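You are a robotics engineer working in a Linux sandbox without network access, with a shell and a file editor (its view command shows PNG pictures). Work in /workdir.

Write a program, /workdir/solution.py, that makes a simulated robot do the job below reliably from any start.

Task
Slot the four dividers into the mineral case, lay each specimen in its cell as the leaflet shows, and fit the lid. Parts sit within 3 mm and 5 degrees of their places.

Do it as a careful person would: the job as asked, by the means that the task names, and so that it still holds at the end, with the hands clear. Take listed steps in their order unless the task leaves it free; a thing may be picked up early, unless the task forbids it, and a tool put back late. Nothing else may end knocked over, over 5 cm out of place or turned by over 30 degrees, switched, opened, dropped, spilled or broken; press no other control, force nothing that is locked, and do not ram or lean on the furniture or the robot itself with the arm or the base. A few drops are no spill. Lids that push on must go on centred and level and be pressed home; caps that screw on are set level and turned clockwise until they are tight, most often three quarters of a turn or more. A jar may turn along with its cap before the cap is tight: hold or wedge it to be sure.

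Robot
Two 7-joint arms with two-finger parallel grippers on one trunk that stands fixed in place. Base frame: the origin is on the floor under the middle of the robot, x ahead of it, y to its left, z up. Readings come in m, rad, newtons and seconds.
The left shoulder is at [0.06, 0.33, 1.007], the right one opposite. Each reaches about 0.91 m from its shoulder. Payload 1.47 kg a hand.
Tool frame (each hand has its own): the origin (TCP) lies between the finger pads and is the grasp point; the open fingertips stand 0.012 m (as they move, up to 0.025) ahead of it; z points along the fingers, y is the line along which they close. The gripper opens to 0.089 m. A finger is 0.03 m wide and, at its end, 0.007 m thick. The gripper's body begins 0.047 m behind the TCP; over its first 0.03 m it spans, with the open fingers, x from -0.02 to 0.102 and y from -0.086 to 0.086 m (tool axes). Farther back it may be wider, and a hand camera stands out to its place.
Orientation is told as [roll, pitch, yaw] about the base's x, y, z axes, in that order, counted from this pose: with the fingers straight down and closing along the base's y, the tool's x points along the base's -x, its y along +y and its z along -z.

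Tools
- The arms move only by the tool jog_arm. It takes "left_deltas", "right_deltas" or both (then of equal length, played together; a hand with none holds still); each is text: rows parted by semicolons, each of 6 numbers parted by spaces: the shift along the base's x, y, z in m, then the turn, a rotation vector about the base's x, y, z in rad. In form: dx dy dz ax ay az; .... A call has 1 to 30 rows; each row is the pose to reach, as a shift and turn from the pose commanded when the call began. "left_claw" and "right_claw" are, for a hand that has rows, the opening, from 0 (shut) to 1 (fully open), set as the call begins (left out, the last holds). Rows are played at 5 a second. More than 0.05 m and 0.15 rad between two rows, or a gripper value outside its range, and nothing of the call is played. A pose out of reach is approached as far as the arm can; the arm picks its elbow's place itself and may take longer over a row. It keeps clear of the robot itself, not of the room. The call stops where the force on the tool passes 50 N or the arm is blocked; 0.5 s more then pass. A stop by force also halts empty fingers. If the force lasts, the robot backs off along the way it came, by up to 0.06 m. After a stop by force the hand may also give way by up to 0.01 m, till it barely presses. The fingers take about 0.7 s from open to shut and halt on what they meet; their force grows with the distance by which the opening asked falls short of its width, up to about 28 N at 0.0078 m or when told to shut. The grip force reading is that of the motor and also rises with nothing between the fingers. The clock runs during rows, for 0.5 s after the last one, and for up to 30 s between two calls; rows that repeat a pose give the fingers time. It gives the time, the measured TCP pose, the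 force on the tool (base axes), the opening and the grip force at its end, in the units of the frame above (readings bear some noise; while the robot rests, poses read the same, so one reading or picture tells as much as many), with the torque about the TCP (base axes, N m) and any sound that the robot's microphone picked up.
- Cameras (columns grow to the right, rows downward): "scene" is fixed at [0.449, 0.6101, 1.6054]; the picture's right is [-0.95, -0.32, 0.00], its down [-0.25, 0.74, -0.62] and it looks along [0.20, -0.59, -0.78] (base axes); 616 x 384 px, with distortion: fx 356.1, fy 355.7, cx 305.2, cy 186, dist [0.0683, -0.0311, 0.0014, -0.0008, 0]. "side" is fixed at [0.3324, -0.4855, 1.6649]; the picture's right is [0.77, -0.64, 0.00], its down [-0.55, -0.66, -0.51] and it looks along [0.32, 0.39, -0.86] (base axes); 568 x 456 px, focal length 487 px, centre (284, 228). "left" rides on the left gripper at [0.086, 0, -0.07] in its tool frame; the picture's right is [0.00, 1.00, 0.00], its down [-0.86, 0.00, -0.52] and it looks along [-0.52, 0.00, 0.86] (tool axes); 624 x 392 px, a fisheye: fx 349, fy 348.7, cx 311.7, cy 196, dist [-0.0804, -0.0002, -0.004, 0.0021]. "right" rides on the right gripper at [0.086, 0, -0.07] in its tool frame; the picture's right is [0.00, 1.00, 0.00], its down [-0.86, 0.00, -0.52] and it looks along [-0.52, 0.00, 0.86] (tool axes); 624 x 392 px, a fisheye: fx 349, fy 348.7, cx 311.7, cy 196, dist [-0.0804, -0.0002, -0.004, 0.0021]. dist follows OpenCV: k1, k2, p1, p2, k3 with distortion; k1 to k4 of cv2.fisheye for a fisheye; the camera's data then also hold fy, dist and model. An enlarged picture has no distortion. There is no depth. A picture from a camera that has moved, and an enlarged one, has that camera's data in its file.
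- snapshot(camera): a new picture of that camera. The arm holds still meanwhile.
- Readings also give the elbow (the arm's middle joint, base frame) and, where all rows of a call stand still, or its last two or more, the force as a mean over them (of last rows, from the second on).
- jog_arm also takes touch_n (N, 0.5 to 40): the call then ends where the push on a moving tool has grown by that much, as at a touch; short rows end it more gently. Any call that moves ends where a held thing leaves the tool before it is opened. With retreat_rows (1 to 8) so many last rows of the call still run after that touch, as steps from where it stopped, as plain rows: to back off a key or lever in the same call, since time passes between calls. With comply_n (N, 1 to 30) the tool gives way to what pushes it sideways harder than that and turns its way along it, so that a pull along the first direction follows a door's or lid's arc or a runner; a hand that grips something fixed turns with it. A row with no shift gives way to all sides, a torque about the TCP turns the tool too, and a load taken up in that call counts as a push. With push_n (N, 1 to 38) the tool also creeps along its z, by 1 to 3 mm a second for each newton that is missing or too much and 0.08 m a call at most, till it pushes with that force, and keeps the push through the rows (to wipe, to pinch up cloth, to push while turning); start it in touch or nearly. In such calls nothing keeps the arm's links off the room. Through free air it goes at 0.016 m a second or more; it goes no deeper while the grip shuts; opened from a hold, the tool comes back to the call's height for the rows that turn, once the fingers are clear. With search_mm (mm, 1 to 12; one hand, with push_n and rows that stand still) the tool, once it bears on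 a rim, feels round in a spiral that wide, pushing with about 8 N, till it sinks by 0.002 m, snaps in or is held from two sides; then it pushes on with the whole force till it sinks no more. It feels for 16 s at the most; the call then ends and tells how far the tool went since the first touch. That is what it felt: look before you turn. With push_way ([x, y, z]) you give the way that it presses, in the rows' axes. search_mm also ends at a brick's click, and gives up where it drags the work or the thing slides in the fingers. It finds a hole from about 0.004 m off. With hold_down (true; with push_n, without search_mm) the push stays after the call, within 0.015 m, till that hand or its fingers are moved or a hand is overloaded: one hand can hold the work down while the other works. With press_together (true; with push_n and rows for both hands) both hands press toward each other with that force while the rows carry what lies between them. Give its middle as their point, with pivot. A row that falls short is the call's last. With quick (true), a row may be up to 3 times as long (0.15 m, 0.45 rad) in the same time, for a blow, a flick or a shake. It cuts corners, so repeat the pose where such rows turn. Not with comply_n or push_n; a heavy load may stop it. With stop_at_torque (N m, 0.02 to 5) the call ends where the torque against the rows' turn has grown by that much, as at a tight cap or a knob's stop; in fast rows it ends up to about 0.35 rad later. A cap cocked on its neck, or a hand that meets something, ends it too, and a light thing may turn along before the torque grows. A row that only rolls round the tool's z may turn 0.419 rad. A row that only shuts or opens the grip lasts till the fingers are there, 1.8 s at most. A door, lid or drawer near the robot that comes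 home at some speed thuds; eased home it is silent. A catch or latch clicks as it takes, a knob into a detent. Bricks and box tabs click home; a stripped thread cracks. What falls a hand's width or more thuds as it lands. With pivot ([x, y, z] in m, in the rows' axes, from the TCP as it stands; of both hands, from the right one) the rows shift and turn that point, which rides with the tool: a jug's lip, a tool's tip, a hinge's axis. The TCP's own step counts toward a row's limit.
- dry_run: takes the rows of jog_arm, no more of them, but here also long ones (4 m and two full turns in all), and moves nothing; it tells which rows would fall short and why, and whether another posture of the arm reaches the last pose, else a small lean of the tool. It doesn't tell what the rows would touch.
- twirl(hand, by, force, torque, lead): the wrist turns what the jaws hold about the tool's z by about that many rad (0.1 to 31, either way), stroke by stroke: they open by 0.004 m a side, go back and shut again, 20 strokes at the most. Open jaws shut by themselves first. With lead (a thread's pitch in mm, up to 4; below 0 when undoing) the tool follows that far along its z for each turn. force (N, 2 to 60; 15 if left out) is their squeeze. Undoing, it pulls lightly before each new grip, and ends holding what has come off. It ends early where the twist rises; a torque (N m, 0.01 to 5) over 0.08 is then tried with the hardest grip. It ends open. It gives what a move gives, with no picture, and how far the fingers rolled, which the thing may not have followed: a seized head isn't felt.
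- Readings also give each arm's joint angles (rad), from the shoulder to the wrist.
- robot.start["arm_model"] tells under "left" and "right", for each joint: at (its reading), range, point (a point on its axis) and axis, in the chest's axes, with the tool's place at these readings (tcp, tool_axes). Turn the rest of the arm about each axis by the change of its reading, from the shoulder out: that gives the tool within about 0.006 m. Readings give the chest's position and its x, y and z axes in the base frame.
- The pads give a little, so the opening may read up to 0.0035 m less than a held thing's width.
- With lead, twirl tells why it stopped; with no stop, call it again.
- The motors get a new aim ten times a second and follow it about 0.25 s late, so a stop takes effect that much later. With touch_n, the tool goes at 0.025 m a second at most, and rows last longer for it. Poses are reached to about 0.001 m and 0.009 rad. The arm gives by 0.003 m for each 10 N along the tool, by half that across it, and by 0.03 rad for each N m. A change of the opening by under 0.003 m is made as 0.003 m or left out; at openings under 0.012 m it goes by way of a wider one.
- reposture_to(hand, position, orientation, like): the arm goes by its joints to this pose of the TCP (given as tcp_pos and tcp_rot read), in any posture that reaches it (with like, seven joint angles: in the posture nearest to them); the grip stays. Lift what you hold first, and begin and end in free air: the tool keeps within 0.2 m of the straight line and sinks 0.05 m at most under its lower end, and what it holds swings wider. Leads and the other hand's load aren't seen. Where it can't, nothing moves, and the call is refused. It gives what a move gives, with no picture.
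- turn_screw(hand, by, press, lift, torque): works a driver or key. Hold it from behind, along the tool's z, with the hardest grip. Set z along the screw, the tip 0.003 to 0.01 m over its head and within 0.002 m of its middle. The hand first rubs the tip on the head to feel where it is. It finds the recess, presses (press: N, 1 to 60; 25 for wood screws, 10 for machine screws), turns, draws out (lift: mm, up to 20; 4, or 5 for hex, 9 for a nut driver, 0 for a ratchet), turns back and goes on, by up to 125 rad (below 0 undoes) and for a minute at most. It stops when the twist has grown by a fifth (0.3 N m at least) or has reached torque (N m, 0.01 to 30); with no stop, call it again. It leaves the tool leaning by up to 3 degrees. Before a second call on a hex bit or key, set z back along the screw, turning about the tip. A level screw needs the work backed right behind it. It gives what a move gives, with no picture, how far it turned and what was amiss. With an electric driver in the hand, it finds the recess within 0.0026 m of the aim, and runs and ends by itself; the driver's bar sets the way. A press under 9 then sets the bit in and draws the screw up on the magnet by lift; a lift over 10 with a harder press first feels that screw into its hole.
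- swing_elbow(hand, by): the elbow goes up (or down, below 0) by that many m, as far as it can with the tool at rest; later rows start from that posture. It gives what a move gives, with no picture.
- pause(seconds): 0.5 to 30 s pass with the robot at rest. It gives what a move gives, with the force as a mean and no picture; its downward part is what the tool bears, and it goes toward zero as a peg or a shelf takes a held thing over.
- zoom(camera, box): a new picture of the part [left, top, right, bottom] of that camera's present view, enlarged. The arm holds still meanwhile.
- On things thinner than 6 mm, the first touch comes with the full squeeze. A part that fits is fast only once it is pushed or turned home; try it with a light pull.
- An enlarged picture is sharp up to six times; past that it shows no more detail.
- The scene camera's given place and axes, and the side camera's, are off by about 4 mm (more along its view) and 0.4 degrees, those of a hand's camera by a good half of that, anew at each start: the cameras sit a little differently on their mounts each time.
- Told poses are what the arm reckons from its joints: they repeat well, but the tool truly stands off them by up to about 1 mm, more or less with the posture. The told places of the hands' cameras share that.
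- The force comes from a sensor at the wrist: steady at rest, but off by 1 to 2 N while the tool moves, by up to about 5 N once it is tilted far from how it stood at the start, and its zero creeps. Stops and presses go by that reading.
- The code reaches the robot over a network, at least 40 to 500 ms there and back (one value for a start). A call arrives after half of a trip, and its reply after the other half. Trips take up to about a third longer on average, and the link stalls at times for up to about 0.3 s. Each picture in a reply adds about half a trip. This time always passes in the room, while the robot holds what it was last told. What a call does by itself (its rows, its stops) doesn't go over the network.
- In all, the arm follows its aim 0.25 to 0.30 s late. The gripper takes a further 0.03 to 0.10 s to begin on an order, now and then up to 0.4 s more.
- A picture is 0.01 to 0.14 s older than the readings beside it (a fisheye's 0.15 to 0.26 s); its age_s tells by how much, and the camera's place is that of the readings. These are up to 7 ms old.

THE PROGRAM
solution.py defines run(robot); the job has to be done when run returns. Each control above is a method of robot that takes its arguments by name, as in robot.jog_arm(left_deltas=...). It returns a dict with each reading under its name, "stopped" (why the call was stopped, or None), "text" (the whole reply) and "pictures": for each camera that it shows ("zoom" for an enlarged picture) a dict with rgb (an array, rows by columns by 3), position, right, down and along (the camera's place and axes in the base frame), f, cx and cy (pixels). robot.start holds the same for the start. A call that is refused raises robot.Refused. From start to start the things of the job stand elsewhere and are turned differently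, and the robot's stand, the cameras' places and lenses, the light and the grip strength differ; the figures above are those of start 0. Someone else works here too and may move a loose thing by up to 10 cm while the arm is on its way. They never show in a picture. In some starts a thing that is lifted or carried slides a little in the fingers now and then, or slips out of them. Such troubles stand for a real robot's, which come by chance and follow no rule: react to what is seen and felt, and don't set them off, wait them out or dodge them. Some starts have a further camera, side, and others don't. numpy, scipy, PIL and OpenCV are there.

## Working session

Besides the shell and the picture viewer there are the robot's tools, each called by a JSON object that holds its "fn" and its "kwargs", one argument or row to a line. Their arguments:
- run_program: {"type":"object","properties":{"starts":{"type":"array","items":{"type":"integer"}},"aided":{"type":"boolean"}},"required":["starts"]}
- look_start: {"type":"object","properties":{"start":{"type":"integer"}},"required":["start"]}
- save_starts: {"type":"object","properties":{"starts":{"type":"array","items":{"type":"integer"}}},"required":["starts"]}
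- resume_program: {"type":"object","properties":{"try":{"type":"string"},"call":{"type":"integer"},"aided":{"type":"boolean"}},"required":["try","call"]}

Start 0 reads:
time_s: 0.0
left_tcp_pos: [0.437, 0.1551, 1.013]
left_tcp_rot: [0.002, 0.0, 0.002]
left_ft_force: [0.0, 0.0, 0.0]
left_ft_torque: [0.0, 0.0, 0.0]
left_width: 0.0889
left_grasp_force: 0.0
left_joint angles: [0.691, -0.213, -0.234, 2.128, -0.054, 1.222, -2.662]
left_elbow: [0.0592, 0.3471, 1.3039]
right_tcp_pos: [0.3869, -0.2538, 1.0809]
right_tcp_rot: [0.002, 0.0, 0.0]
right_ft_force: [0.0, 0.0, 0.0]
right_ft_torque: [0.0, 0.0, 0.0]
right_width: 0.0889
right_grasp_force: 0.1
right_joint angles: [1.306, -0.738, -0.723, 2.143, -0.461, 1.593, -2.426]
right_elbow: [0.0491, -0.5009, 1.2499]
chest position: [-0.0001, 0.0001, 1.007]
chest axes: [[1.0, 0.0004, 0.0], [-0.0004, 1.0, 0.0], [0.0, 0.0, 1.0]]
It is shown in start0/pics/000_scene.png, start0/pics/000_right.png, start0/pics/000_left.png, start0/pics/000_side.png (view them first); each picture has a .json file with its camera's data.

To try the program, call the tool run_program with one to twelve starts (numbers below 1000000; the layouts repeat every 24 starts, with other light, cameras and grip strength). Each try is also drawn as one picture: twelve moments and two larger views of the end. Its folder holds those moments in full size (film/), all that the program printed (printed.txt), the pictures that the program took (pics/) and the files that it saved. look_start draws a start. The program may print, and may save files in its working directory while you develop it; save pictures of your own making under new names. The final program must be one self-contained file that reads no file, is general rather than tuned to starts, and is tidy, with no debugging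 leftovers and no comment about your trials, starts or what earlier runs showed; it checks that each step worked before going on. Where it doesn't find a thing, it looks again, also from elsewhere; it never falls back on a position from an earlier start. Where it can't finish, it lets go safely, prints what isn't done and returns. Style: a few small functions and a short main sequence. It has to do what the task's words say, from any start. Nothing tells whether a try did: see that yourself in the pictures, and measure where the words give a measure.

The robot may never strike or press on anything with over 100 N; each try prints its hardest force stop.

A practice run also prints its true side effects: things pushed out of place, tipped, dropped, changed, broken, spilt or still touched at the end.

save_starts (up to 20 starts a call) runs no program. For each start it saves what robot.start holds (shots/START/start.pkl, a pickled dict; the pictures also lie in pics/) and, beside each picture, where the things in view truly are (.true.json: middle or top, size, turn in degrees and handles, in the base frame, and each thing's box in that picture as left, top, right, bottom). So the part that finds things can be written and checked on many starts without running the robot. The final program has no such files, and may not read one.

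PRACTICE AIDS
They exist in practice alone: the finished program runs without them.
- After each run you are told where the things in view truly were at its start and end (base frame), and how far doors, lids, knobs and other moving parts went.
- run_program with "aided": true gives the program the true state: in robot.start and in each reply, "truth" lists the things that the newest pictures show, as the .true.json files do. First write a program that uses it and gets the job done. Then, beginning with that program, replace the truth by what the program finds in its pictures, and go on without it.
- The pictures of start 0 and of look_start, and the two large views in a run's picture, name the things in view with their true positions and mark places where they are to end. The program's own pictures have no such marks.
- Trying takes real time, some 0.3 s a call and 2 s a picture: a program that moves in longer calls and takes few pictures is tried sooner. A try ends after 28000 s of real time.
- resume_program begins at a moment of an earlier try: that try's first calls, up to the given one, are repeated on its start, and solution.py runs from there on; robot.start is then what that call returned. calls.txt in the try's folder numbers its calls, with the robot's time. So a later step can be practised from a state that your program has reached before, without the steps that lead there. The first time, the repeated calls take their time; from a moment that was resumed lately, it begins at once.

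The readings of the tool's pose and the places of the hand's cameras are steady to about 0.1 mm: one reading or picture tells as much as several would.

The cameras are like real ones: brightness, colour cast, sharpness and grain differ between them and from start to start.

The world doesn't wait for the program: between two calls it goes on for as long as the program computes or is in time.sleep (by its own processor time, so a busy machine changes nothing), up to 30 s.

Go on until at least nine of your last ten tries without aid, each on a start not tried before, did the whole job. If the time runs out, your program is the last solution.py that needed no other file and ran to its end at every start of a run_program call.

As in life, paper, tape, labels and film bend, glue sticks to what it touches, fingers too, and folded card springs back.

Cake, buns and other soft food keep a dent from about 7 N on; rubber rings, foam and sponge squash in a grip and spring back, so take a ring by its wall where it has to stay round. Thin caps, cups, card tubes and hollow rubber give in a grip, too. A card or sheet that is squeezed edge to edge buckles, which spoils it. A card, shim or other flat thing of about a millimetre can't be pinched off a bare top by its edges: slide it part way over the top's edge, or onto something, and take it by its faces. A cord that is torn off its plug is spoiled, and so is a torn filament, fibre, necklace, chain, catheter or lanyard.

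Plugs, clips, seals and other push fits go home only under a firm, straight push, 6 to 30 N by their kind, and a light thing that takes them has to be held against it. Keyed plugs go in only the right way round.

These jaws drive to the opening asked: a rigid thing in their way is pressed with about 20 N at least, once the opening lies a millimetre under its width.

```bash
cd /workdir; ls -laR . | head -60; cat start0/pics/*.json | head -200; nproc; free -g; python3 -c "import cv2, scipy, numpy; print(cv2.__version__, scipy.__version__, numpy.__version__)"
```

```text
.:
total 16
drwxr-xr-x  4 agent agent 4096 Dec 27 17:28 .
drwxr-xr-x 22 root  root  4096 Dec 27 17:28 ..
drwxr-xr-x  2 agent agent 4096 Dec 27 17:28 pics
drwxr-xr-x  3 agent agent 4096 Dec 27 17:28 start0

./pics:
total 8
drwxr-xr-x 2 agent agent 4096 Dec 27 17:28 .
drwxr-xr-x 4 agent agent 4096 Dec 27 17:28 ..

./start0:
total 12
drwxr-xr-x 3 agent agent 4096 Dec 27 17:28 .
drwxr-xr-x 4 agent agent 4096 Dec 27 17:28 ..
drwxr-xr-x 2 agent agent 4096 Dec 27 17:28 pics

./start0/pics:
total 1548
drwxr-xr-x 2 agent agent   4096 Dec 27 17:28 .
drwxr-xr-x 3 agent agent   4096 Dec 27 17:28 ..
-rw-r--r-- 1 agent agent    273 Jan  1  1970 000_left.json
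-rw-r--r-- 1 agent agent 338044 Jan  1  1970 000_left.png
-rw-r--r-- 1 agent agent    275 Jan  1  1970 000_right.json
-rw-r--r-- 1 agent agent 376333 Jan  1  1970 000_right.png
-rw-r--r-- 1 agent agent    275 Jan  1  1970 000_scene.json
-rw-r--r-- 1 agent agent 398885 Jan  1  1970 000_scene.png
-rw-r--r-- 1 agent agent    199 Jan  1  1970 000_side.json
-rw-r--r-- 1 agent agent 441135 Jan  1  1970 000_side.png
{"position": [0.3512, 0.155, 1.0824], "right": [0.0009, 1.0, -0.0001], "down": [0.8553, -0.0007, 0.5182], "along": [0.5182, -0.0005, -0.8553], "f": 349.0, "cx": 311.7, "cy": 196.0, "fy": 348.7, "dist": [-0.0804, -0.0002, -0.004, 0.0021], "model": "fisheye", "age_s": 0.181}{"position": [0.3009, -0.2541, 1.1515], "right": [0.0018, 1.0, -0.0002], "down": [0.8555, -0.0015, 0.5178], "along": [0.5178, -0.0011, -0.8555], "f": 349.0, "cx": 311.7, "cy": 196.0, "fy": 348.7, "dist": [-0.0804, -0.0002, -0.004, 0.0021], "model": "fisheye", "age_s": 0.228}{"position": [0.449, 0.6101, 1.6054], "right": [-0.9484, -0.3172, 0.0], "down": [-0.2486, 0.7433, -0.6211], "along": [0.197, -0.589, -0.7837], "f": 356.1, "cx": 305.2, "cy": 186.0, "fy": 355.7, "dist": [0.0683, -0.0311, 0.0014, -0.0008, 0], "model": "radial", "age_s": 0.111}{"position": [0.3324, -0.4855, 1.6649], "right": [0.7689, -0.6394, 0.0], "down": [-0.5516, -0.6633, -0.5057], "along": [0.3233, 0.3888, -0.8627], "f": 487.1, "cx": 284.0, "cy": 228.0, "age_s": 0.096}2
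               total        used        free      shared  buff/cache   available
Mem:               3           0           3           0           0           3
Swap:              0           0           0
4.12.0 1.16.1 2.3.5
```

View /workdir/start0/pics/000_scene.png

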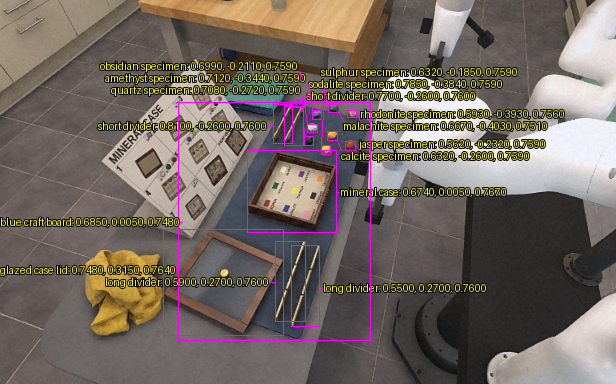

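View /workdir/start0/pics/000_right.png

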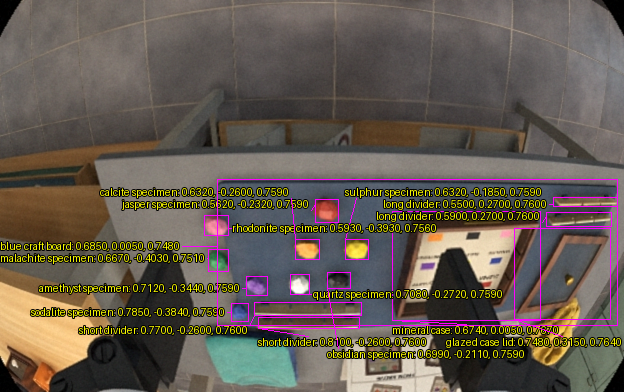

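View /workdir/start0/pics/000_left.png

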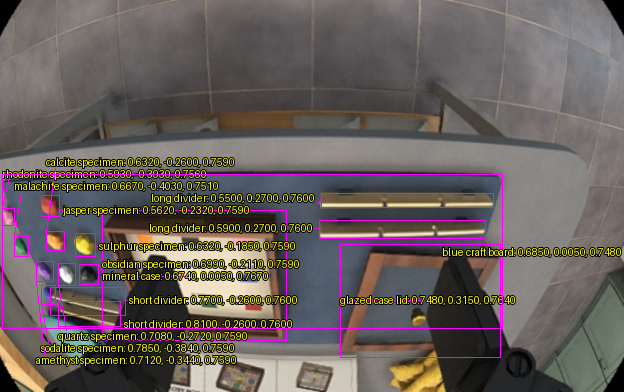

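View /workdir/start0/pics/000_side.png

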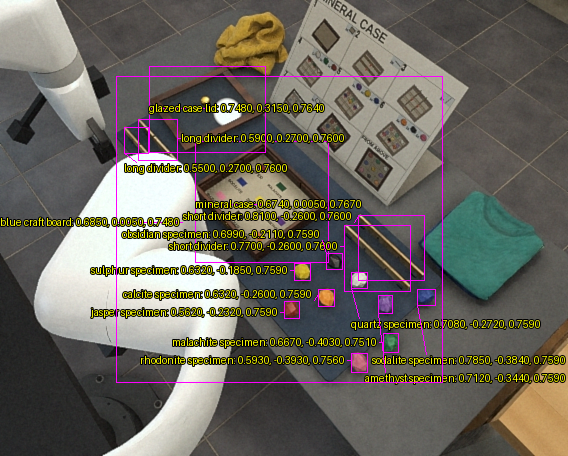

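{"fn": "save_starts", "kwargs": {
  "starts": [0,1,2,3,4,5,6,7,8,9,10,11]
}}

```text
shots/0: start.pkl, pics/000_scene.true.json, pics/000_right.true.json, pics/000_left.true.json, pics/000_side.true.json
shots/1: start.pkl, pics/000_scene.true.json, pics/000_right.true.json, pics/000_left.true.json, pics/000_side.true.json
shots/2: start.pkl, pics/000_scene.true.json, pics/000_right.true.json, pics/000_left.true.json, pics/000_side.true.json
shots/3: start.pkl, pics/000_scene.true.json, pics/000_right.true.json, pics/000_left.true.json, pics/000_side.true.json
shots/4: start.pkl, pics/000_scene.true.json, pics/000_right.true.json, pics/000_left.true.json, pics/000_side.true.json
shots/5: start.pkl, pics/000_scene.true.json, pics/000_right.true.json, pics/000_left.true.json, pics/000_side.true.json
shots/6: start.pkl, pics/000_scene.true.json, pics/000_right.true.json, pics/000_left.true.json, pics/000_side.true.json
shots/7: start.pkl, pics/000_scene.true.json, pics/000_right.true.json, pics/000_left.true.json, pics/000_side.true.json
shots/8: start.pkl, pics/000_scene.true.json, pics/000_right.true.json, pics/000_left.true.json, pics/000_side.true.json
shots/9: start.pkl, pics/000_scene.true.json, pics/000_right.true.json, pics/000_left.true.json, pics/000_side.true.json
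shots/10: start.pkl, pics/000_scene.true.json, pics/000_right.true.json, pics/000_left.true.json, pics/000_side.true.json
shots/11: start.pkl, pics/000_scene.true.json, pics/000_right.true.json, pics/000_left.true.json, pics/000_side.true.json
```

```bash
cd /workdir; ls shots/0 shots/0/pics; python3 -c "
import json,pickle
for c in ['scene']:
    d=json.load(open(f'shots/0/pics/000_{c}.true.json'))
    for t in (d if isinstance(d,list) else [d]): print(t)
s=pickle.load(open('shots/0/start.pkl','rb'))
for k,v in s.items():
    if k=='pictures': 
        for c,p in v.items(): print(c,{a:(b if a!='rgb' else b.shape) for a,b in p.items()})
    else: print(k,v)
"
```

```text
shots/0:
pics
start.pkl

shots/0/pics:
000_left.json
000_left.png
000_left.true.json
000_right.json
000_right.png
000_right.true.json
000_scene.json
000_scene.png
000_scene.true.json
000_side.json
000_side.png
000_side.true.json
{'time_s': 0.0, 'things': [{'name': 'mineral case', 'centre': [0.674, 0.005, 0.767], 'size': [0.222, 0.199, 0.039], 'yaw': -90.0, 'tilt': 0, 'foot_top_z': [0.748, 0.787], 'box': [247, 150, 336, 232]}, {'name': 'long divider', 'centre': [0.55, 0.27, 0.76], 'size': [0.207, 0.004, 0.024], 'yaw': -90.0, 'tilt': 0, 'foot_top_z': [0.748, 0.772], 'box': [291, 245, 319, 326]}, {'name': 'short divider', 'centre': [0.77, -0.26, 0.76], 'size': [0.183, 0.004, 0.024], 'yaw': -90.0, 'tilt': 0, 'foot_top_z': [0.748, 0.772], 'box': [284, 106, 303, 145]}, {'name': 'long divider', 'centre': [0.59, 0.27, 0.76], 'size': [0.207, 0.004, 0.024], 'yaw': -90.0, 'tilt': 0, 'foot_top_z': [0.748, 0.772], 'box': [275, 241, 305, 321]}, {'name': 'short divider', 'centre': [0.81, -0.26, 0.76], 'size': [0.183, 0.004, 0.024], 'yaw': -90.0, 'tilt': 0, 'foot_top_z': [0.748, 0.772], 'box': [273, 104, 292, 143]}, {'name':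 'jasper specimen', 'centre': [0.562, -0.232, 0.759], 'size': [0.035, 0.029, 0.022], 'yaw': 66.0, 'tilt': 0, 'foot_top_z': [0.748, 0.77], 'box': [345, 141, 355, 150]}, {'name': 'malachite specimen', 'centre': [0.667, -0.403, 0.751], 'size': [0.038, 0.029, 0.022], 'yaw': -151.0, 'tilt': 0, 'foot_top_z': [0.74, 0.762], 'box': [328, 104, 339, 112]}, {'name': 'quartz specimen', 'centre': [0.708, -0.272, 0.759], 'size': [0.035, 0.031, 0.022], 'yaw': 8.0, 'tilt': 0, 'foot_top_z': [0.748, 0.77], 'box': [307, 124, 317, 132]}, {'name': 'sodalite specimen', 'centre': [0.785, -0.384, 0.759], 'size': [0.038, 0.03, 0.022], 'yaw': -11.0, 'tilt': 0, 'foot_top_z': [0.748, 0.77], 'box': [296, 99, 305, 107]}, {'name': 'sulphur specimen', 'centre': [0.632, -0.185, 0.759], 'size': [0.034, 0.03, 0.021], 'yaw': -113.0, 'tilt': 0, 'foot_top_z': [0.748, 0.769], 'box': [321, 145, 330, 154]}, {'name': 'amethyst specimen', 'centre': [0.712, -0.344, 0.759], 'size': [0.036, 0.028, 0.022], 'yaw': 40.0, 'tilt': 0, 'foot_top_z': [0.748, 0.77], 'box': [312, 110, 321, 119]}, {'name': 'rhodonite specimen', 'centre': [0.593, -0.393, 0.756], 'size': [0.036, 0.032, 0.021], 'yaw': 76.0, 'tilt': 24, 'foot_top_z': [0.738, 0.775], 'box': [347, 110, 356, 117]}, {'name': 'obsidian specimen', 'centre': [0.699, -0.211, 0.759], 'size': [0.037, 0.029, 0.022], 'yaw': -88.0, 'tilt': 0, 'foot_top_z': [0.748, 0.77], 'box': [304, 136, 313, 145]}, {'name': 'calcite specimen', 'centre': [0.632, -0.26, 0.759], 'size': [0.036, 0.032, 0.022], 'yaw': -107.0, 'tilt': 0, 'foot_top_z': [0.748, 0.77], 'box': [327, 131, 337, 140]}, {'name': 'glazed case lid', 'centre': [0.748, 0.315, 0.764], 'size': [0.222, 0.198, 0.033], 'yaw': 174.0, 'tilt': 0, 'foot_top_z': [0.748, 0.781], 'box': [163, 229, 283, 335]}, {'name': 'blue craft board',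 'centre': [0.685, 0.005, 0.748], 'size': [0.78, 0.32, 0.016], 'yaw': -90.0, 'tilt': 0, 'foot_top_z': [0.74, 0.756], 'box': [178, 102, 370, 340]}]}
stopped None
text time_s: 0.0
left_tcp_pos: [0.437, 0.1551, 1.013]
left_tcp_rot: [0.002, 0.0, 0.002]
left_ft_force: [0.0, 0.0, 0.0]
left_ft_torque: [0.0, 0.0, 0.0]
left_width: 0.0889
left_grasp_force: 0.0
left_joint angles: [0.691, -0.213, -0.234, 2.128, -0.054, 1.222, -2.662]
left_elbow: [0.0592, 0.3471, 1.3039]
right_tcp_pos: [0.3869, -0.2538, 1.0809]
right_tcp_rot: [0.002, 0.0, 0.0]
right_ft_force: [0.0, 0.0, 0.0]
right_ft_torque: [0.0, 0.0, 0.0]
right_width: 0.0889
right_grasp_force: 0.1
right_joint angles: [1.306, -0.738, -0.723, 2.143, -0.461, 1.593, -2.426]
right_elbow: [0.0491, -0.5009, 1.2499]
chest position: [-0.0001, 0.0001, 1.007]
chest axes: [[1.0, 0.0004, 0.0], [-0.0004, 1.0, 0.0], [0.0, 0.0, 1.0]]
time_s 0.0
left_tcp_pos [0.437, 0.1551, 1.013]
left_tcp_rot [0.002, 0.0, 0.002]
left_ft_force [0.0, 0.0, 0.0]
left_ft_torque [0.0, 0.0, 0.0]
left_width 0.0889
left_grasp_force 0.0
left_joint angles [0.691, -0.213, -0.234, 2.128, -0.054, 1.222, -2.662]
left_elbow [0.0592, 0.3471, 1.3039]
right_tcp_pos [0.3869, -0.2538, 1.0809]
right_tcp_rot [0.002, 0.0, 0.0]
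right_ft_force [0.0, 0.0, 0.0]
right_ft_torque [0.0, 0.0, 0.0]
right_width 0.0889
right_grasp_force 0.1
right_joint angles [1.306, -0.738, -0.723, 2.143, -0.461, 1.593, -2.426]
right_elbow [0.0491, -0.5009, 1.2499]
chest position [-0.0001, 0.0001, 1.007]
chest axes [[1.0, 0.0004, 0.0], [-0.0004, 1.0, 0.0], [0.0, 0.0, 1.0]]
scene {'position': array([0.449 , 0.6101, 1.6054]), 'right': array([-0.9484, -0.3172,  0.    ]), 'down': array([-0.2486,  0.7433, -0.6211]), 'along': array([ 0.197 , -0.589 , -0.7837]), 'f': 356.1, 'cx': 305.2, 'cy': 186.0, 'fy': 355.7, 'dist': array([ 0.0683, -0.0311,  0.0014, -0.0008,  0.    ]), 'model': 'radial', 'age_s': 0.111, 'rgb': (384, 616, 3)}
right {'position': array([ 0.3009, -0.2541,  1.1515]), 'right': array([ 1.8e-03,  1.0e+00, -2.0e-04]), 'down': array([ 0.8555, -0.0015,  0.5178]), 'along': array([ 0.5178, -0.0011, -0.8555]), 'f': 349.0, 'cx': 311.7, 'cy': 196.0, 'fy': 348.7, 'dist': array([-0.0804, -0.0002, -0.004 ,  0.0021]), 'model': 'fisheye', 'age_s': 0.228, 'rgb': (392, 624, 3)}
left {'position': array([0.3512, 0.155 , 1.0824]), 'right': array([ 9.e-04,  1.e+00, -1.e-04]), 'down': array([ 8.553e-01, -7.000e-04,  5.182e-01]), 'along': array([ 5.182e-01, -5.000e-04, -8.553e-01]), 'f': 349.0, 'cx': 311.7, 'cy': 196.0, 'fy': 348.7, 'dist': array([-0.0804, -0.0002, -0.004 ,  0.0021]), 'model': 'fisheye', 'age_s': 0.181, 'rgb': (392, 624, 3)}
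side {'position': array([ 0.3324, -0.4855,  1.6649]), 'right': array([ 0.7689, -0.6394,  0.    ]), 'down': array([-0.5516, -0.6633, -0.5057]), 'along': array([ 0.3233,  0.3888, -0.8627]), 'f': 487.1, 'cx': 284.0, 'cy': 228.0, 'age_s': 0.096, 'rgb': (456, 568, 3)}
arm_model {'left': {'at': [0.69098, -0.21241, -0.23457, 2.12686, -0.05323, 1.22208, -2.6611], 'range': [[-3.05433, 3.05433], [-2.02458, 2.05949], [-3.05433, 3.05433], [-0.05236, 3.15905], [-3.05433, 3.05433], [-1.65806, 3.10669], [-3.05433, 3.05433]], 'point': [[0.06, 0.33, 0.0], [0.06, 0.33, 0.0], [0.0124, 0.3693, 0.2864], [0.0587, 0.3469, 0.2972], [0.3696, 0.1899, 0.2528], [0.3696, 0.1899, 0.2528], [0.4371, 0.1549, 0.1558]], 'axis': [[0.0, 0.0, -1.0], [0.6373, 0.7706, 0.0], [0.1624, -0.1343, -0.9775], [0.4447, 0.8943, -0.049], [-0.8338, 0.4334, 0.3419], [0.4615, 0.8871, 0.001], [-0.0003, -0.001, 1.0]], 'slides': [False, False, False, False, False, False, False], 'tcp': [0.4371, 0.1551, 0.006], 'tool_axes': [[-1.0, -0.0008, -0.0003], [-0.0008, 1.0, 0.001], [0.0003, 0.001, -1.0]]}, 'right': {'at': [1.30481, -0.73897, -0.72274, 2.14361, -0.46112, 1.59383, -2.42601], 'range': [[-3.05433, 3.05433], [-2.02458, 2.05949], [-3.05433, 3.05433], [-0.05236, 3.15905], [-3.05433, 3.05433], [-1.65806, 3.10669], [-3.05433, 3.05433]], 'point': [[0.06, -0.33, 0.0], [0.06, -0.33, 0.0], [0.0081, -0.5204, 0.2166], [0.0493, -0.5015, 0.2431], [0.3292, -0.3041, 0.3207], [0.3292, -0.3041, 0.3207], [0.3866, -0.2541, 0.2237]], 'axis': [[0.0, 0.0, 1.0], [-0.9648, 0.2629, 0.0], [-0.1771, -0.6499, 0.7392], [-0.5951, 0.6688, 0.4455], [0.7547, 0.6556, 0.024], [-0.6558, 0.7549, 0.0007], [0.0002, 0.0011, -1.0]], 'slides': [False, False, False, False, False, False, False], 'tcp': [0.3866, -0.254, 0.0739], 'tool_axes': [[-1.0, 0.0003, -0.0002],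 [0.0003, 1.0, 0.0011], [0.0002, 0.0011, -1.0]]}}
```

{"fn": "save_starts", "kwargs": {
  "starts": [12,13,14,15,16,17,18,19,20,21,22,23]
}}

```text
shots/12: start.pkl, pics/000_scene.true.json, pics/000_right.true.json, pics/000_left.true.json, pics/000_side.true.json
shots/13: start.pkl, pics/000_scene.true.json, pics/000_right.true.json, pics/000_left.true.json, pics/000_side.true.json
shots/14: start.pkl, pics/000_scene.true.json, pics/000_right.true.json, pics/000_left.true.json, pics/000_side.true.json
shots/15: start.pkl, pics/000_scene.true.json, pics/000_right.true.json, pics/000_left.true.json, pics/000_side.true.json
shots/16: start.pkl, pics/000_scene.true.json, pics/000_right.true.json, pics/000_left.true.json, pics/000_side.true.json
shots/17: start.pkl, pics/000_scene.true.json, pics/000_right.true.json, pics/000_left.true.json, pics/000_side.true.json
shots/18: start.pkl, pics/000_scene.true.json, pics/000_right.true.json, pics/000_left.true.json, pics/000_side.true.json
shots/19: start.pkl, pics/000_scene.true.json, pics/000_right.true.json, pics/000_left.true.json, pics/000_side.true.json
shots/20: start.pkl, pics/000_scene.true.json, pics/000_right.true.json, pics/000_left.true.json, pics/000_side.true.json
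shots/21: start.pkl, pics/000_scene.true.json, pics/000_right.true.json, pics/000_left.true.json, pics/000_side.true.json
shots/22: start.pkl, pics/000_scene.true.json, pics/000_right.true.json, pics/000_left.true.json, pics/000_side.true.json
shots/23: start.pkl, pics/000_scene.true.json, pics/000_right.true.json, pics/000_left.true.json, pics/000_side.true.json
```

```bash
cd /workdir; mkdir -p tmp; cat > tmp/summ.py <<'E'
import json,pickle,glob,numpy as np
for s in range(24):
    st=pickle.load(open(f'shots/{s}/start.pkl','rb'))
    th={}
    for f in glob.glob(f'shots/{s}/pics/*.true.json'):
        for t in json.load(open(f))['things']:
            th[(t['name'],tuple(t['centre']))]=t
    print('=====',s,list(st['pictures']),st['left_tcp_pos'],st['right_tcp_pos'],st['left_tcp_rot'],st['right_tcp_rot'],st['chest position'],st['chest axes'][0])
    for k in sorted(th):
        t=th[k]; print('  ',t['name'],t['centre'],t['size'],t['yaw'],t['tilt'],t['foot_top_z'])
E
python3 tmp/summ.py > tmp/summ.txt; head -130 tmp/summ.txt
```

```text
===== 0 ['scene', 'right', 'left', 'side'] [0.437, 0.1551, 1.013] [0.3869, -0.2538, 1.0809] [0.002, 0.0, 0.002] [0.002, 0.0, 0.0] [-0.0001, 0.0001, 1.007] [1.0, 0.0004, 0.0]
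   amethyst specimen [0.712, -0.344, 0.759] [0.036, 0.028, 0.022] 40.0 0 [0.748, 0.77]
   blue craft board [0.685, 0.005, 0.748] [0.78, 0.32, 0.016] -90.0 0 [0.74, 0.756]
   calcite specimen [0.632, -0.26, 0.759] [0.036, 0.032, 0.022] -107.0 0 [0.748, 0.77]
   glazed case lid [0.748, 0.315, 0.764] [0.222, 0.198, 0.033] 174.0 0 [0.748, 0.781]
   jasper specimen [0.562, -0.232, 0.759] [0.035, 0.029, 0.022] 66.0 0 [0.748, 0.77]
   long divider [0.55, 0.27, 0.76] [0.207, 0.004, 0.024] -90.0 0 [0.748, 0.772]
   long divider [0.59, 0.27, 0.76] [0.207, 0.004, 0.024] -90.0 0 [0.748, 0.772]
   malachite specimen [0.667, -0.403, 0.751] [0.038, 0.029, 0.022] -151.0 0 [0.74, 0.762]
   mineral case [0.674, 0.005, 0.767] [0.222, 0.199, 0.039] -90.0 0 [0.748, 0.787]
   obsidian specimen [0.699, -0.211, 0.759] [0.037, 0.029, 0.022] -88.0 0 [0.748, 0.77]
   quartz specimen [0.708, -0.272, 0.759] [0.035, 0.031, 0.022] 8.0 0 [0.748, 0.77]
   rhodonite specimen [0.593, -0.393, 0.756] [0.036, 0.032, 0.021] 76.0 24 [0.738, 0.775]
   short divider [0.77, -0.26, 0.76] [0.183, 0.004, 0.024] -90.0 0 [0.748, 0.772]
   short divider [0.81, -0.26, 0.76] [0.183, 0.004, 0.024] -90.0 0 [0.748, 0.772]
   sodalite specimen [0.785, -0.384, 0.759] [0.038, 0.03, 0.022] -11.0 0 [0.748, 0.77]
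   sulphur specimen [0.632, -0.185, 0.759] [0.034, 0.03, 0.021] -113.0 0 [0.748, 0.769]
===== 1 ['scene', 'right', 'left', 'side'] [0.4434, 0.1319, 1.0612] [0.2931, -0.6558, 1.0404] [0.0, 0.0, 0.0] [0.0, 0.0, 0.0] [0.0002, -0.0, 1.0072] [1.0, 0.0004, 0.0]
   amethyst specimen [0.595, -0.366, 0.759] [0.036, 0.028, 0.022] 63.0 0 [0.748, 0.77]
   blue craft board [0.685, -0.045, 0.748] [0.78, 0.32, 0.016] -90.0 0 [0.74, 0.756]
   calcite specimen [0.721, -0.293, 0.759] [0.036, 0.032, 0.022] 6.0 0 [0.748, 0.77]
   glazed case lid [0.73, 0.225, 0.764] [0.222, 0.198, 0.033] -90.0 0 [0.748, 0.781]
   jasper specimen [0.657, -0.43, 0.759] [0.035, 0.029, 0.022] -156.0 0 [0.748, 0.77]
   long divider [0.55, 0.22, 0.76] [0.207, 0.004, 0.024] -90.0 0 [0.748, 0.772]
   long divider [0.59, 0.22, 0.76] [0.207, 0.004, 0.024] -90.0 0 [0.748, 0.772]
   malachite specimen [0.589, -0.245, 0.759] [0.038, 0.029, 0.022] 164.0 0 [0.748, 0.77]
   mineral case [0.675, -0.045, 0.767] [0.222, 0.199, 0.039] -90.0 0 [0.748, 0.787]
   obsidian specimen [0.75, -0.448, 0.755] [0.037, 0.029, 0.022] -38.0 26 [0.735, 0.775]
   quartz specimen [0.73, -0.241, 0.759] [0.035, 0.031, 0.022] 160.0 0 [0.748, 0.77]
   rhodonite specimen [0.563, -0.31, 0.759] [0.036, 0.032, 0.021] -104.0 0 [0.748, 0.769]
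   short divider [0.77, -0.31, 0.76] [0.183, 0.004, 0.024] -90.0 0 [0.748, 0.772]
   short divider [0.81, -0.31, 0.76] [0.183, 0.004, 0.024] -90.0 0 [0.748, 0.772]
   sodalite specimen [0.713, -0.371, 0.759] [0.038, 0.03, 0.022] -49.0 0 [0.748, 0.77]
   sulphur specimen [0.651, -0.237, 0.759] [0.034, 0.03, 0.021] -19.0 0 [0.748, 0.769]
===== 2 ['scene', 'right', 'left', 'side'] [0.3774, 0.1038, 1.0873] [0.4498, -0.2281, 1.0069] [-0.004, 0.004, 0.0] [-0.002, 0.0, 0.002] [-0.0001, -0.0001, 1.007] [1.0, 0.0004, 0.0]
   amethyst specimen [0.619, -0.205, 0.759] [0.036, 0.028, 0.022] -77.0 0 [0.748, 0.77]
   calcite specimen [0.622, -0.351, 0.751] [0.036, 0.032, 0.022] 119.0 0 [0.74, 0.762]
   glazed case lid [0.769, 0.395, 0.763] [0.222, 0.198, 0.033] 96.0 3 [0.739, 0.788]
   jasper specimen [0.685, -0.347, 0.754] [0.035, 0.029, 0.022] -176.0 27 [0.737, 0.772]
   long divider [0.55, 0.32, 0.76] [0.207, 0.004, 0.024] -90.0 0 [0.748, 0.772]
   long divider [0.59, 0.32, 0.76] [0.207, 0.004, 0.024] -90.0 0 [0.748, 0.772]
   malachite specimen [0.564, -0.135, 0.759] [0.038, 0.029, 0.022] -63.0 0 [0.748, 0.77]
   mineral case [0.674, 0.055, 0.767] [0.222, 0.199, 0.039] -90.0 0 [0.748, 0.787]
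   obsidian specimen [0.701, -0.136, 0.759] [0.037, 0.029, 0.022] -66.0 0 [0.748, 0.77]
   quartz specimen [0.67, -0.203, 0.759] [0.035, 0.031, 0.022] 100.0 0 [0.748, 0.77]
   rhodonite specimen [0.72, -0.285, 0.759] [0.036, 0.032, 0.021] 40.0 0 [0.748, 0.769]
   short divider [0.77, -0.21, 0.76] [0.183, 0.004, 0.024] -90.0 0 [0.748, 0.772]
   short divider [0.81, -0.21, 0.76] [0.183, 0.004, 0.024] -90.0 0 [0.748, 0.772]
   sodalite specimen [0.779, -0.335, 0.759] [0.038, 0.03, 0.022] 164.0 0 [0.748, 0.77]
   sulphur specimen [0.558, -0.343, 0.756] [0.034, 0.03, 0.021] -38.0 29 [0.735, 0.776]
===== 3 ['scene', 'right', 'left', 'side'] [0.461, 0.0417, 0.9996] [0.3789, -0.2657, 1.1008] [0.0, 0.0, 0.0] [0.0, -0.002, 0.0] [0.0001, -0.0001, 1.007] [1.0, 0.0004, 0.0]
   amethyst specimen [0.563, -0.432, 0.759] [0.036, 0.028, 0.022] -102.0 0 [0.748, 0.77]
   blue craft board [0.685, -0.095, 0.748] [0.78, 0.32, 0.016] -90.0 0 [0.74, 0.756]
   calcite specimen [0.632, -0.36, 0.759] [0.036, 0.032, 0.022] -107.0 0 [0.748, 0.77]
   glazed case lid [0.73, 0.175, 0.764] [0.222, 0.198, 0.033] -90.0 0 [0.748, 0.781]
   jasper specimen [0.632, -0.433, 0.759] [0.035, 0.029, 0.022] -85.0 0 [0.748, 0.77]
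   long divider [0.55, 0.17, 0.76] [0.207, 0.004, 0.024] -90.0 0 [0.748, 0.772]
   long divider [0.59, 0.17, 0.76] [0.207, 0.004, 0.024] -90.0 0 [0.748, 0.772]
   malachite specimen [0.564, -0.285, 0.759] [0.038, 0.029, 0.022] -63.0 0 [0.748, 0.77]
   mineral case [0.675, -0.095, 0.767] [0.222, 0.199, 0.039] -90.0 0 [0.748, 0.787]
   obsidian specimen [0.643, -0.289, 0.759] [0.037, 0.029, 0.022] -102.0 0 [0.748, 0.77]
   quartz specimen [0.724, -0.497, 0.754] [0.035, 0.031, 0.022] -176.0 28 [0.736, 0.771]
   rhodonite specimen [0.563, -0.36, 0.759] [0.036, 0.032, 0.021] -104.0 0 [0.748, 0.769]
   short divider [0.77, -0.36, 0.76] [0.183, 0.004, 0.024] -90.0 0 [0.748, 0.772]
   short divider [0.81, -0.36, 0.76] [0.183, 0.004, 0.024] -90.0 0 [0.748, 0.772]
   sodalite specimen [0.7, -0.376, 0.759] [0.038, 0.03, 0.022] -31.0 0 [0.748, 0.77]
   sulphur specimen [0.593, -0.494, 0.755] [0.034, 0.03, 0.021] -61.0 39 [0.733, 0.778]
===== 4 ['scene', 'right', 'left', 'side'] [0.3668, 0.1382, 1.0763] [0.3447, -0.6118, 1.03] [0.0, 0.0, 0.0] [0.0, 0.0, 0.0] [-0.0002, 0.0001, 1.0068] [1.0, 0.0004, 0.0]
   amethyst specimen [0.666, -0.345, 0.756] [0.036, 0.028, 0.022] -124.0 22 [0.737, 0.774]
   calcite specimen [0.724, -0.277, 0.759] [0.036, 0.032, 0.022] 127.0 0 [0.748, 0.77]
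   glazed case lid [0.74, 0.417, 0.764] [0.222, 0.198, 0.033] 90.0 0 [0.748, 0.781]
   jasper specimen [0.566, -0.303, 0.759] [0.035, 0.029, 0.022] 80.0 0 [0.748, 0.77]
   long divider [0.55, 0.32, 0.76] [0.207, 0.004, 0.024] -90.0 0 [0.748, 0.772]
   long divider [0.59, 0.32, 0.76] [0.207, 0.004, 0.024] -90.0 0 [0.748, 0.772]
   malachite specimen [0.665, -0.281, 0.759] [0.038, 0.029, 0.022] 93.0 0 [0.748, 0.77]
   mineral case [0.674, 0.055, 0.767] [0.222, 0.199, 0.039] -90.0 0 [0.748, 0.787]
   obsidian specimen [0.701, -0.136, 0.759] [0.037, 0.029, 0.022] -66.0 0 [0.748, 0.77]
   quartz specimen [0.701, -0.209, 0.759] [0.035, 0.031, 0.022] -107.0 0 [0.748, 0.77]
   rhodonite specimen [0.563, -0.21, 0.759] [0.036, 0.032, 0.021] -104.0 0 [0.748, 0.769]
   short divider [0.77, -0.21, 0.76] [0.183, 0.004, 0.024] -90.0 0 [0.748, 0.772]
   short divider [0.81, -0.21, 0.76] [0.183, 0.004, 0.024] -90.0 0 [0.748, 0.772]
   sodalite specimen [0.736, -0.346, 0.755] [0.038, 0.03, 0.022] -137.0 40 [0.732, 0.778]
   sulphur specimen [0.632, -0.135, 0.759] [0.034, 0.03, 0.021] -113.0 0 [0.748, 0.769]
===== 5 ['scene', 'right', 'left', 'side'] [0.4464, 0.1231, 0.9949] [0.404, -0.2256, 1.0683] [0.0, 0.0, 0.002] [0.0, 0.0, 0.0] [-0.0001, -0.0, 1.0071] [1.0, 0.0004, 0.0]
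   amethyst specimen [0.563, -0.282, 0.759] [0.036, 0.028, 0.022] -102.0 0 [0.748, 0.77]
   blue craft board [0.685, 0.055, 0.748] [0.78, 0.32, 0.016] -90.0 0 [0.74, 0.756]
   calcite specimen [0.568, -0.35, 0.754] [0.036, 0.032, 0.022] -44.0 27 [0.735, 0.774]
   glazed case lid [0.73, 0.325, 0.764] [0.222, 0.198, 0.033] -90.0 0 [0.748, 0.781]
   jasper specimen [0.659, -0.311, 0.759] [0.035, 0.029, 0.022] 31.0 0 [0.748, 0.77]
   long divider [0.55, 0.32, 0.76] [0.207, 0.004, 0.024] -90.0 0 [0.748, 0.772]
   long divider [0.59, 0.32, 0.76] [0.207, 0.004, 0.024] -90.0 0 [0.748, 0.772]
   malachite specimen [0.726, -0.278, 0.759] [0.038, 0.029, 0.022] 24.0 0 [0.748, 0.77]
   mineral case [0.674, 0.055, 0.767] [0.222, 0.199, 0.039] -90.0 0 [0.748, 0.787]
   obsidian specimen [0.707, -0.209, 0.759] [0.037, 0.029, 0.022] -123.0 0 [0.748, 0.77]
   quartz specimen [0.644, -0.227, 0.759] [0.035, 0.031, 0.022] 65.0 0 [0.748, 0.77]
   rhodonite specimen [0.556, -0.149, 0.759] [0.036, 0.032, 0.021] 118.0 0 [0.748, 0.769]
   short divider [0.77, -0.21, 0.76] [0.183, 0.004, 0.024] -90.0 0 [0.748, 0.772]
   short divider [0.81, -0.21, 0.76] [0.183, 0.004, 0.024] -90.0 0 [0.748, 0.772]
   sodalite specimen [0.708, -0.139, 0.759] [0.038, 0.03, 0.022] -103.0 0 [0.748, 0.77]
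   sulphur specimen [0.632, -0.135, 0.759] [0.034, 0.03, 0.021] -113.0 0 [0.748, 0.769]
===== 6 ['scene', 'right', 'left', 'side'] [0.4372, 0.1518, 1.0678] [0.3403, -0.616, 1.057] [0.0, 0.0, 0.001] [-0.002, 0.0, 0.002] [-0.0, -0.0, 1.007] [1.0, 0.0004, 0.0]
   amethyst specimen [0.563, -0.282, 0.759] [0.036, 0.028, 0.022] -102.0 0 [0.748, 0.77]
   blue craft board [0.685, 0.055, 0.748] [0.78, 0.32, 0.016] -90.0 0 [0.74, 0.756]
   calcite specimen [0.571, -0.203, 0.759] [0.036, 0.032, 0.022] -24.0 0 [0.748, 0.77]
   glazed case lid [0.73, 0.325, 0.764] [0.222, 0.198, 0.033] -90.0 0 [0.748, 0.781]
   jasper specimen [0.674, -0.281, 0.759] [0.035, 0.029, 0.022] 104.0 0 [0.748, 0.77]
   long divider [0.55, 0.32, 0.76] [0.207, 0.004, 0.024] -90.0 0 [0.748, 0.772]
   long divider [0.59, 0.32, 0.76] [0.207, 0.004, 0.024] -90.0 0 [0.748, 0.772]
   malachite specimen [0.671, -0.356, 0.753] [0.038, 0.029, 0.022] 176.0 85 [0.731, 0.776]
   mineral case [0.674, 0.055, 0.767] [0.222, 0.199, 0.039] -90.0 0 [0.748, 0.787]
   obsidian specimen [0.701, -0.136, 0.759] [0.037, 0.029, 0.022] -66.0 0 [0.748, 0.77]
   quartz specimen [0.765, -0.348, 0.755] [0.035, 0.031, 0.022] 116.0 19 [0.737, 0.772]
   rhodonite specimen [0.556, -0.139, 0.759] [0.036, 0.032, 0.021] -138.0 0 [0.748, 0.769]
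   short divider [0.77, -0.21, 0.76] [0.183, 0.004, 0.024] -90.0 0 [0.748, 0.772]
   short divider [0.81, -0.21, 0.76] [0.183, 0.004, 0.024] -90.0 0 [0.748, 0.772]
   sodalite specimen [0.622, -0.354, 0.751] [0.038, 0.03, 0.022] 52.0 0 [0.74, 0.762]
   sulphur specimen [0.632, -0.135, 0.759] [0.034, 0.03, 0.021] -113.0 0 [0.748, 0.769]
===== 7 ['scene', 'right', 'left', 'side'] [0.5855, 0.0857, 1.0476] [0.2923, -0.6562, 1.0508] [0.0, 0.0, 0.0] [0.0, 0.0, 0.0] [0.0, 0.0002, 1.007] [1.0, 0.0004, 0.0]
   amethyst specimen [0.573, -0.412, 0.759] [0.036, 0.028, 0.022] 172.0 0 [0.748, 0.77]
   blue craft board [0.685, -0.045, 0.748] [0.78, 0.32, 0.016] -90.0 0 [0.74, 0.756]
   calcite specimen [0.667, -0.369, 0.759] [0.036, 0.032, 0.022] 94.0 0 [0.748, 0.77]
   glazed case lid [0.754, 0.28, 0.764] [0.222, 0.198, 0.033] 8.0 0 [0.748, 0.781]
   jasper specimen [0.716, -0.398, 0.759] [0.035, 0.029, 0.022] -115.0 0 [0.748, 0.77]
   long divider [0.55, 0.22, 0.76] [0.207, 0.004, 0.024] -90.0 0 [0.748, 0.772]
   long divider [0.59, 0.22, 0.76] [0.207, 0.004, 0.024] -90.0 0 [0.748, 0.772]
   malachite specimen [0.564, -0.235, 0.759] [0.038, 0.029, 0.022] -63.0 0 [0.748, 0.77]
   mineral case [0.675, -0.045, 0.767] [0.222, 0.199, 0.039] -90.0 0 [0.748, 0.787]
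   obsidian specimen [0.641, -0.453, 0.751] [0.037, 0.029, 0.022] 84.0 0 [0.74, 0.762]
   quartz specimen [0.701, -0.309, 0.759] [0.035, 0.031, 0.022] -107.0 0 [0.748, 0.77]
   rhodonite specimen [0.563, -0.31, 0.759] [0.036, 0.032, 0.021] -104.0 0 [0.748, 0.769]
```

```bash
cd /workdir; cat > tmp/mont.py <<'E'
import sys,pickle,numpy as np,cv2
cam=sys.argv[1]; ids=[int(a) for a in sys.argv[3:]]
ims=[]
for s in ids:
    st=pickle.load(open(f'shots/{s}/start.pkl','rb'))
    im=st['pictures'][cam]['rgb'][:,:,::-1].copy() if cam in st['pictures'] else np.zeros((384,616,3),np.uint8)
    im=cv2.resize(im,(616,384)); cv2.putText(im,str(s),(5,25),0,0.9,(0,255,255),2); ims.append(im)
while len(ims)%3: ims.append(np.zeros_like(ims[0]))
cv2.imwrite(sys.argv[2],np.vstack([np.hstack(ims[i:i+3]) for i in range(0,len(ims),3)]))
E
python3 tmp/mont.py scene tmp/m1.png 0 1 2 3 4 5 6 7 8 9 10 11; python3 tmp/mont.py scene tmp/m2.png 12 13 14 15 16 17 18 19 20 21 22 23
```

```text
(no output)
```

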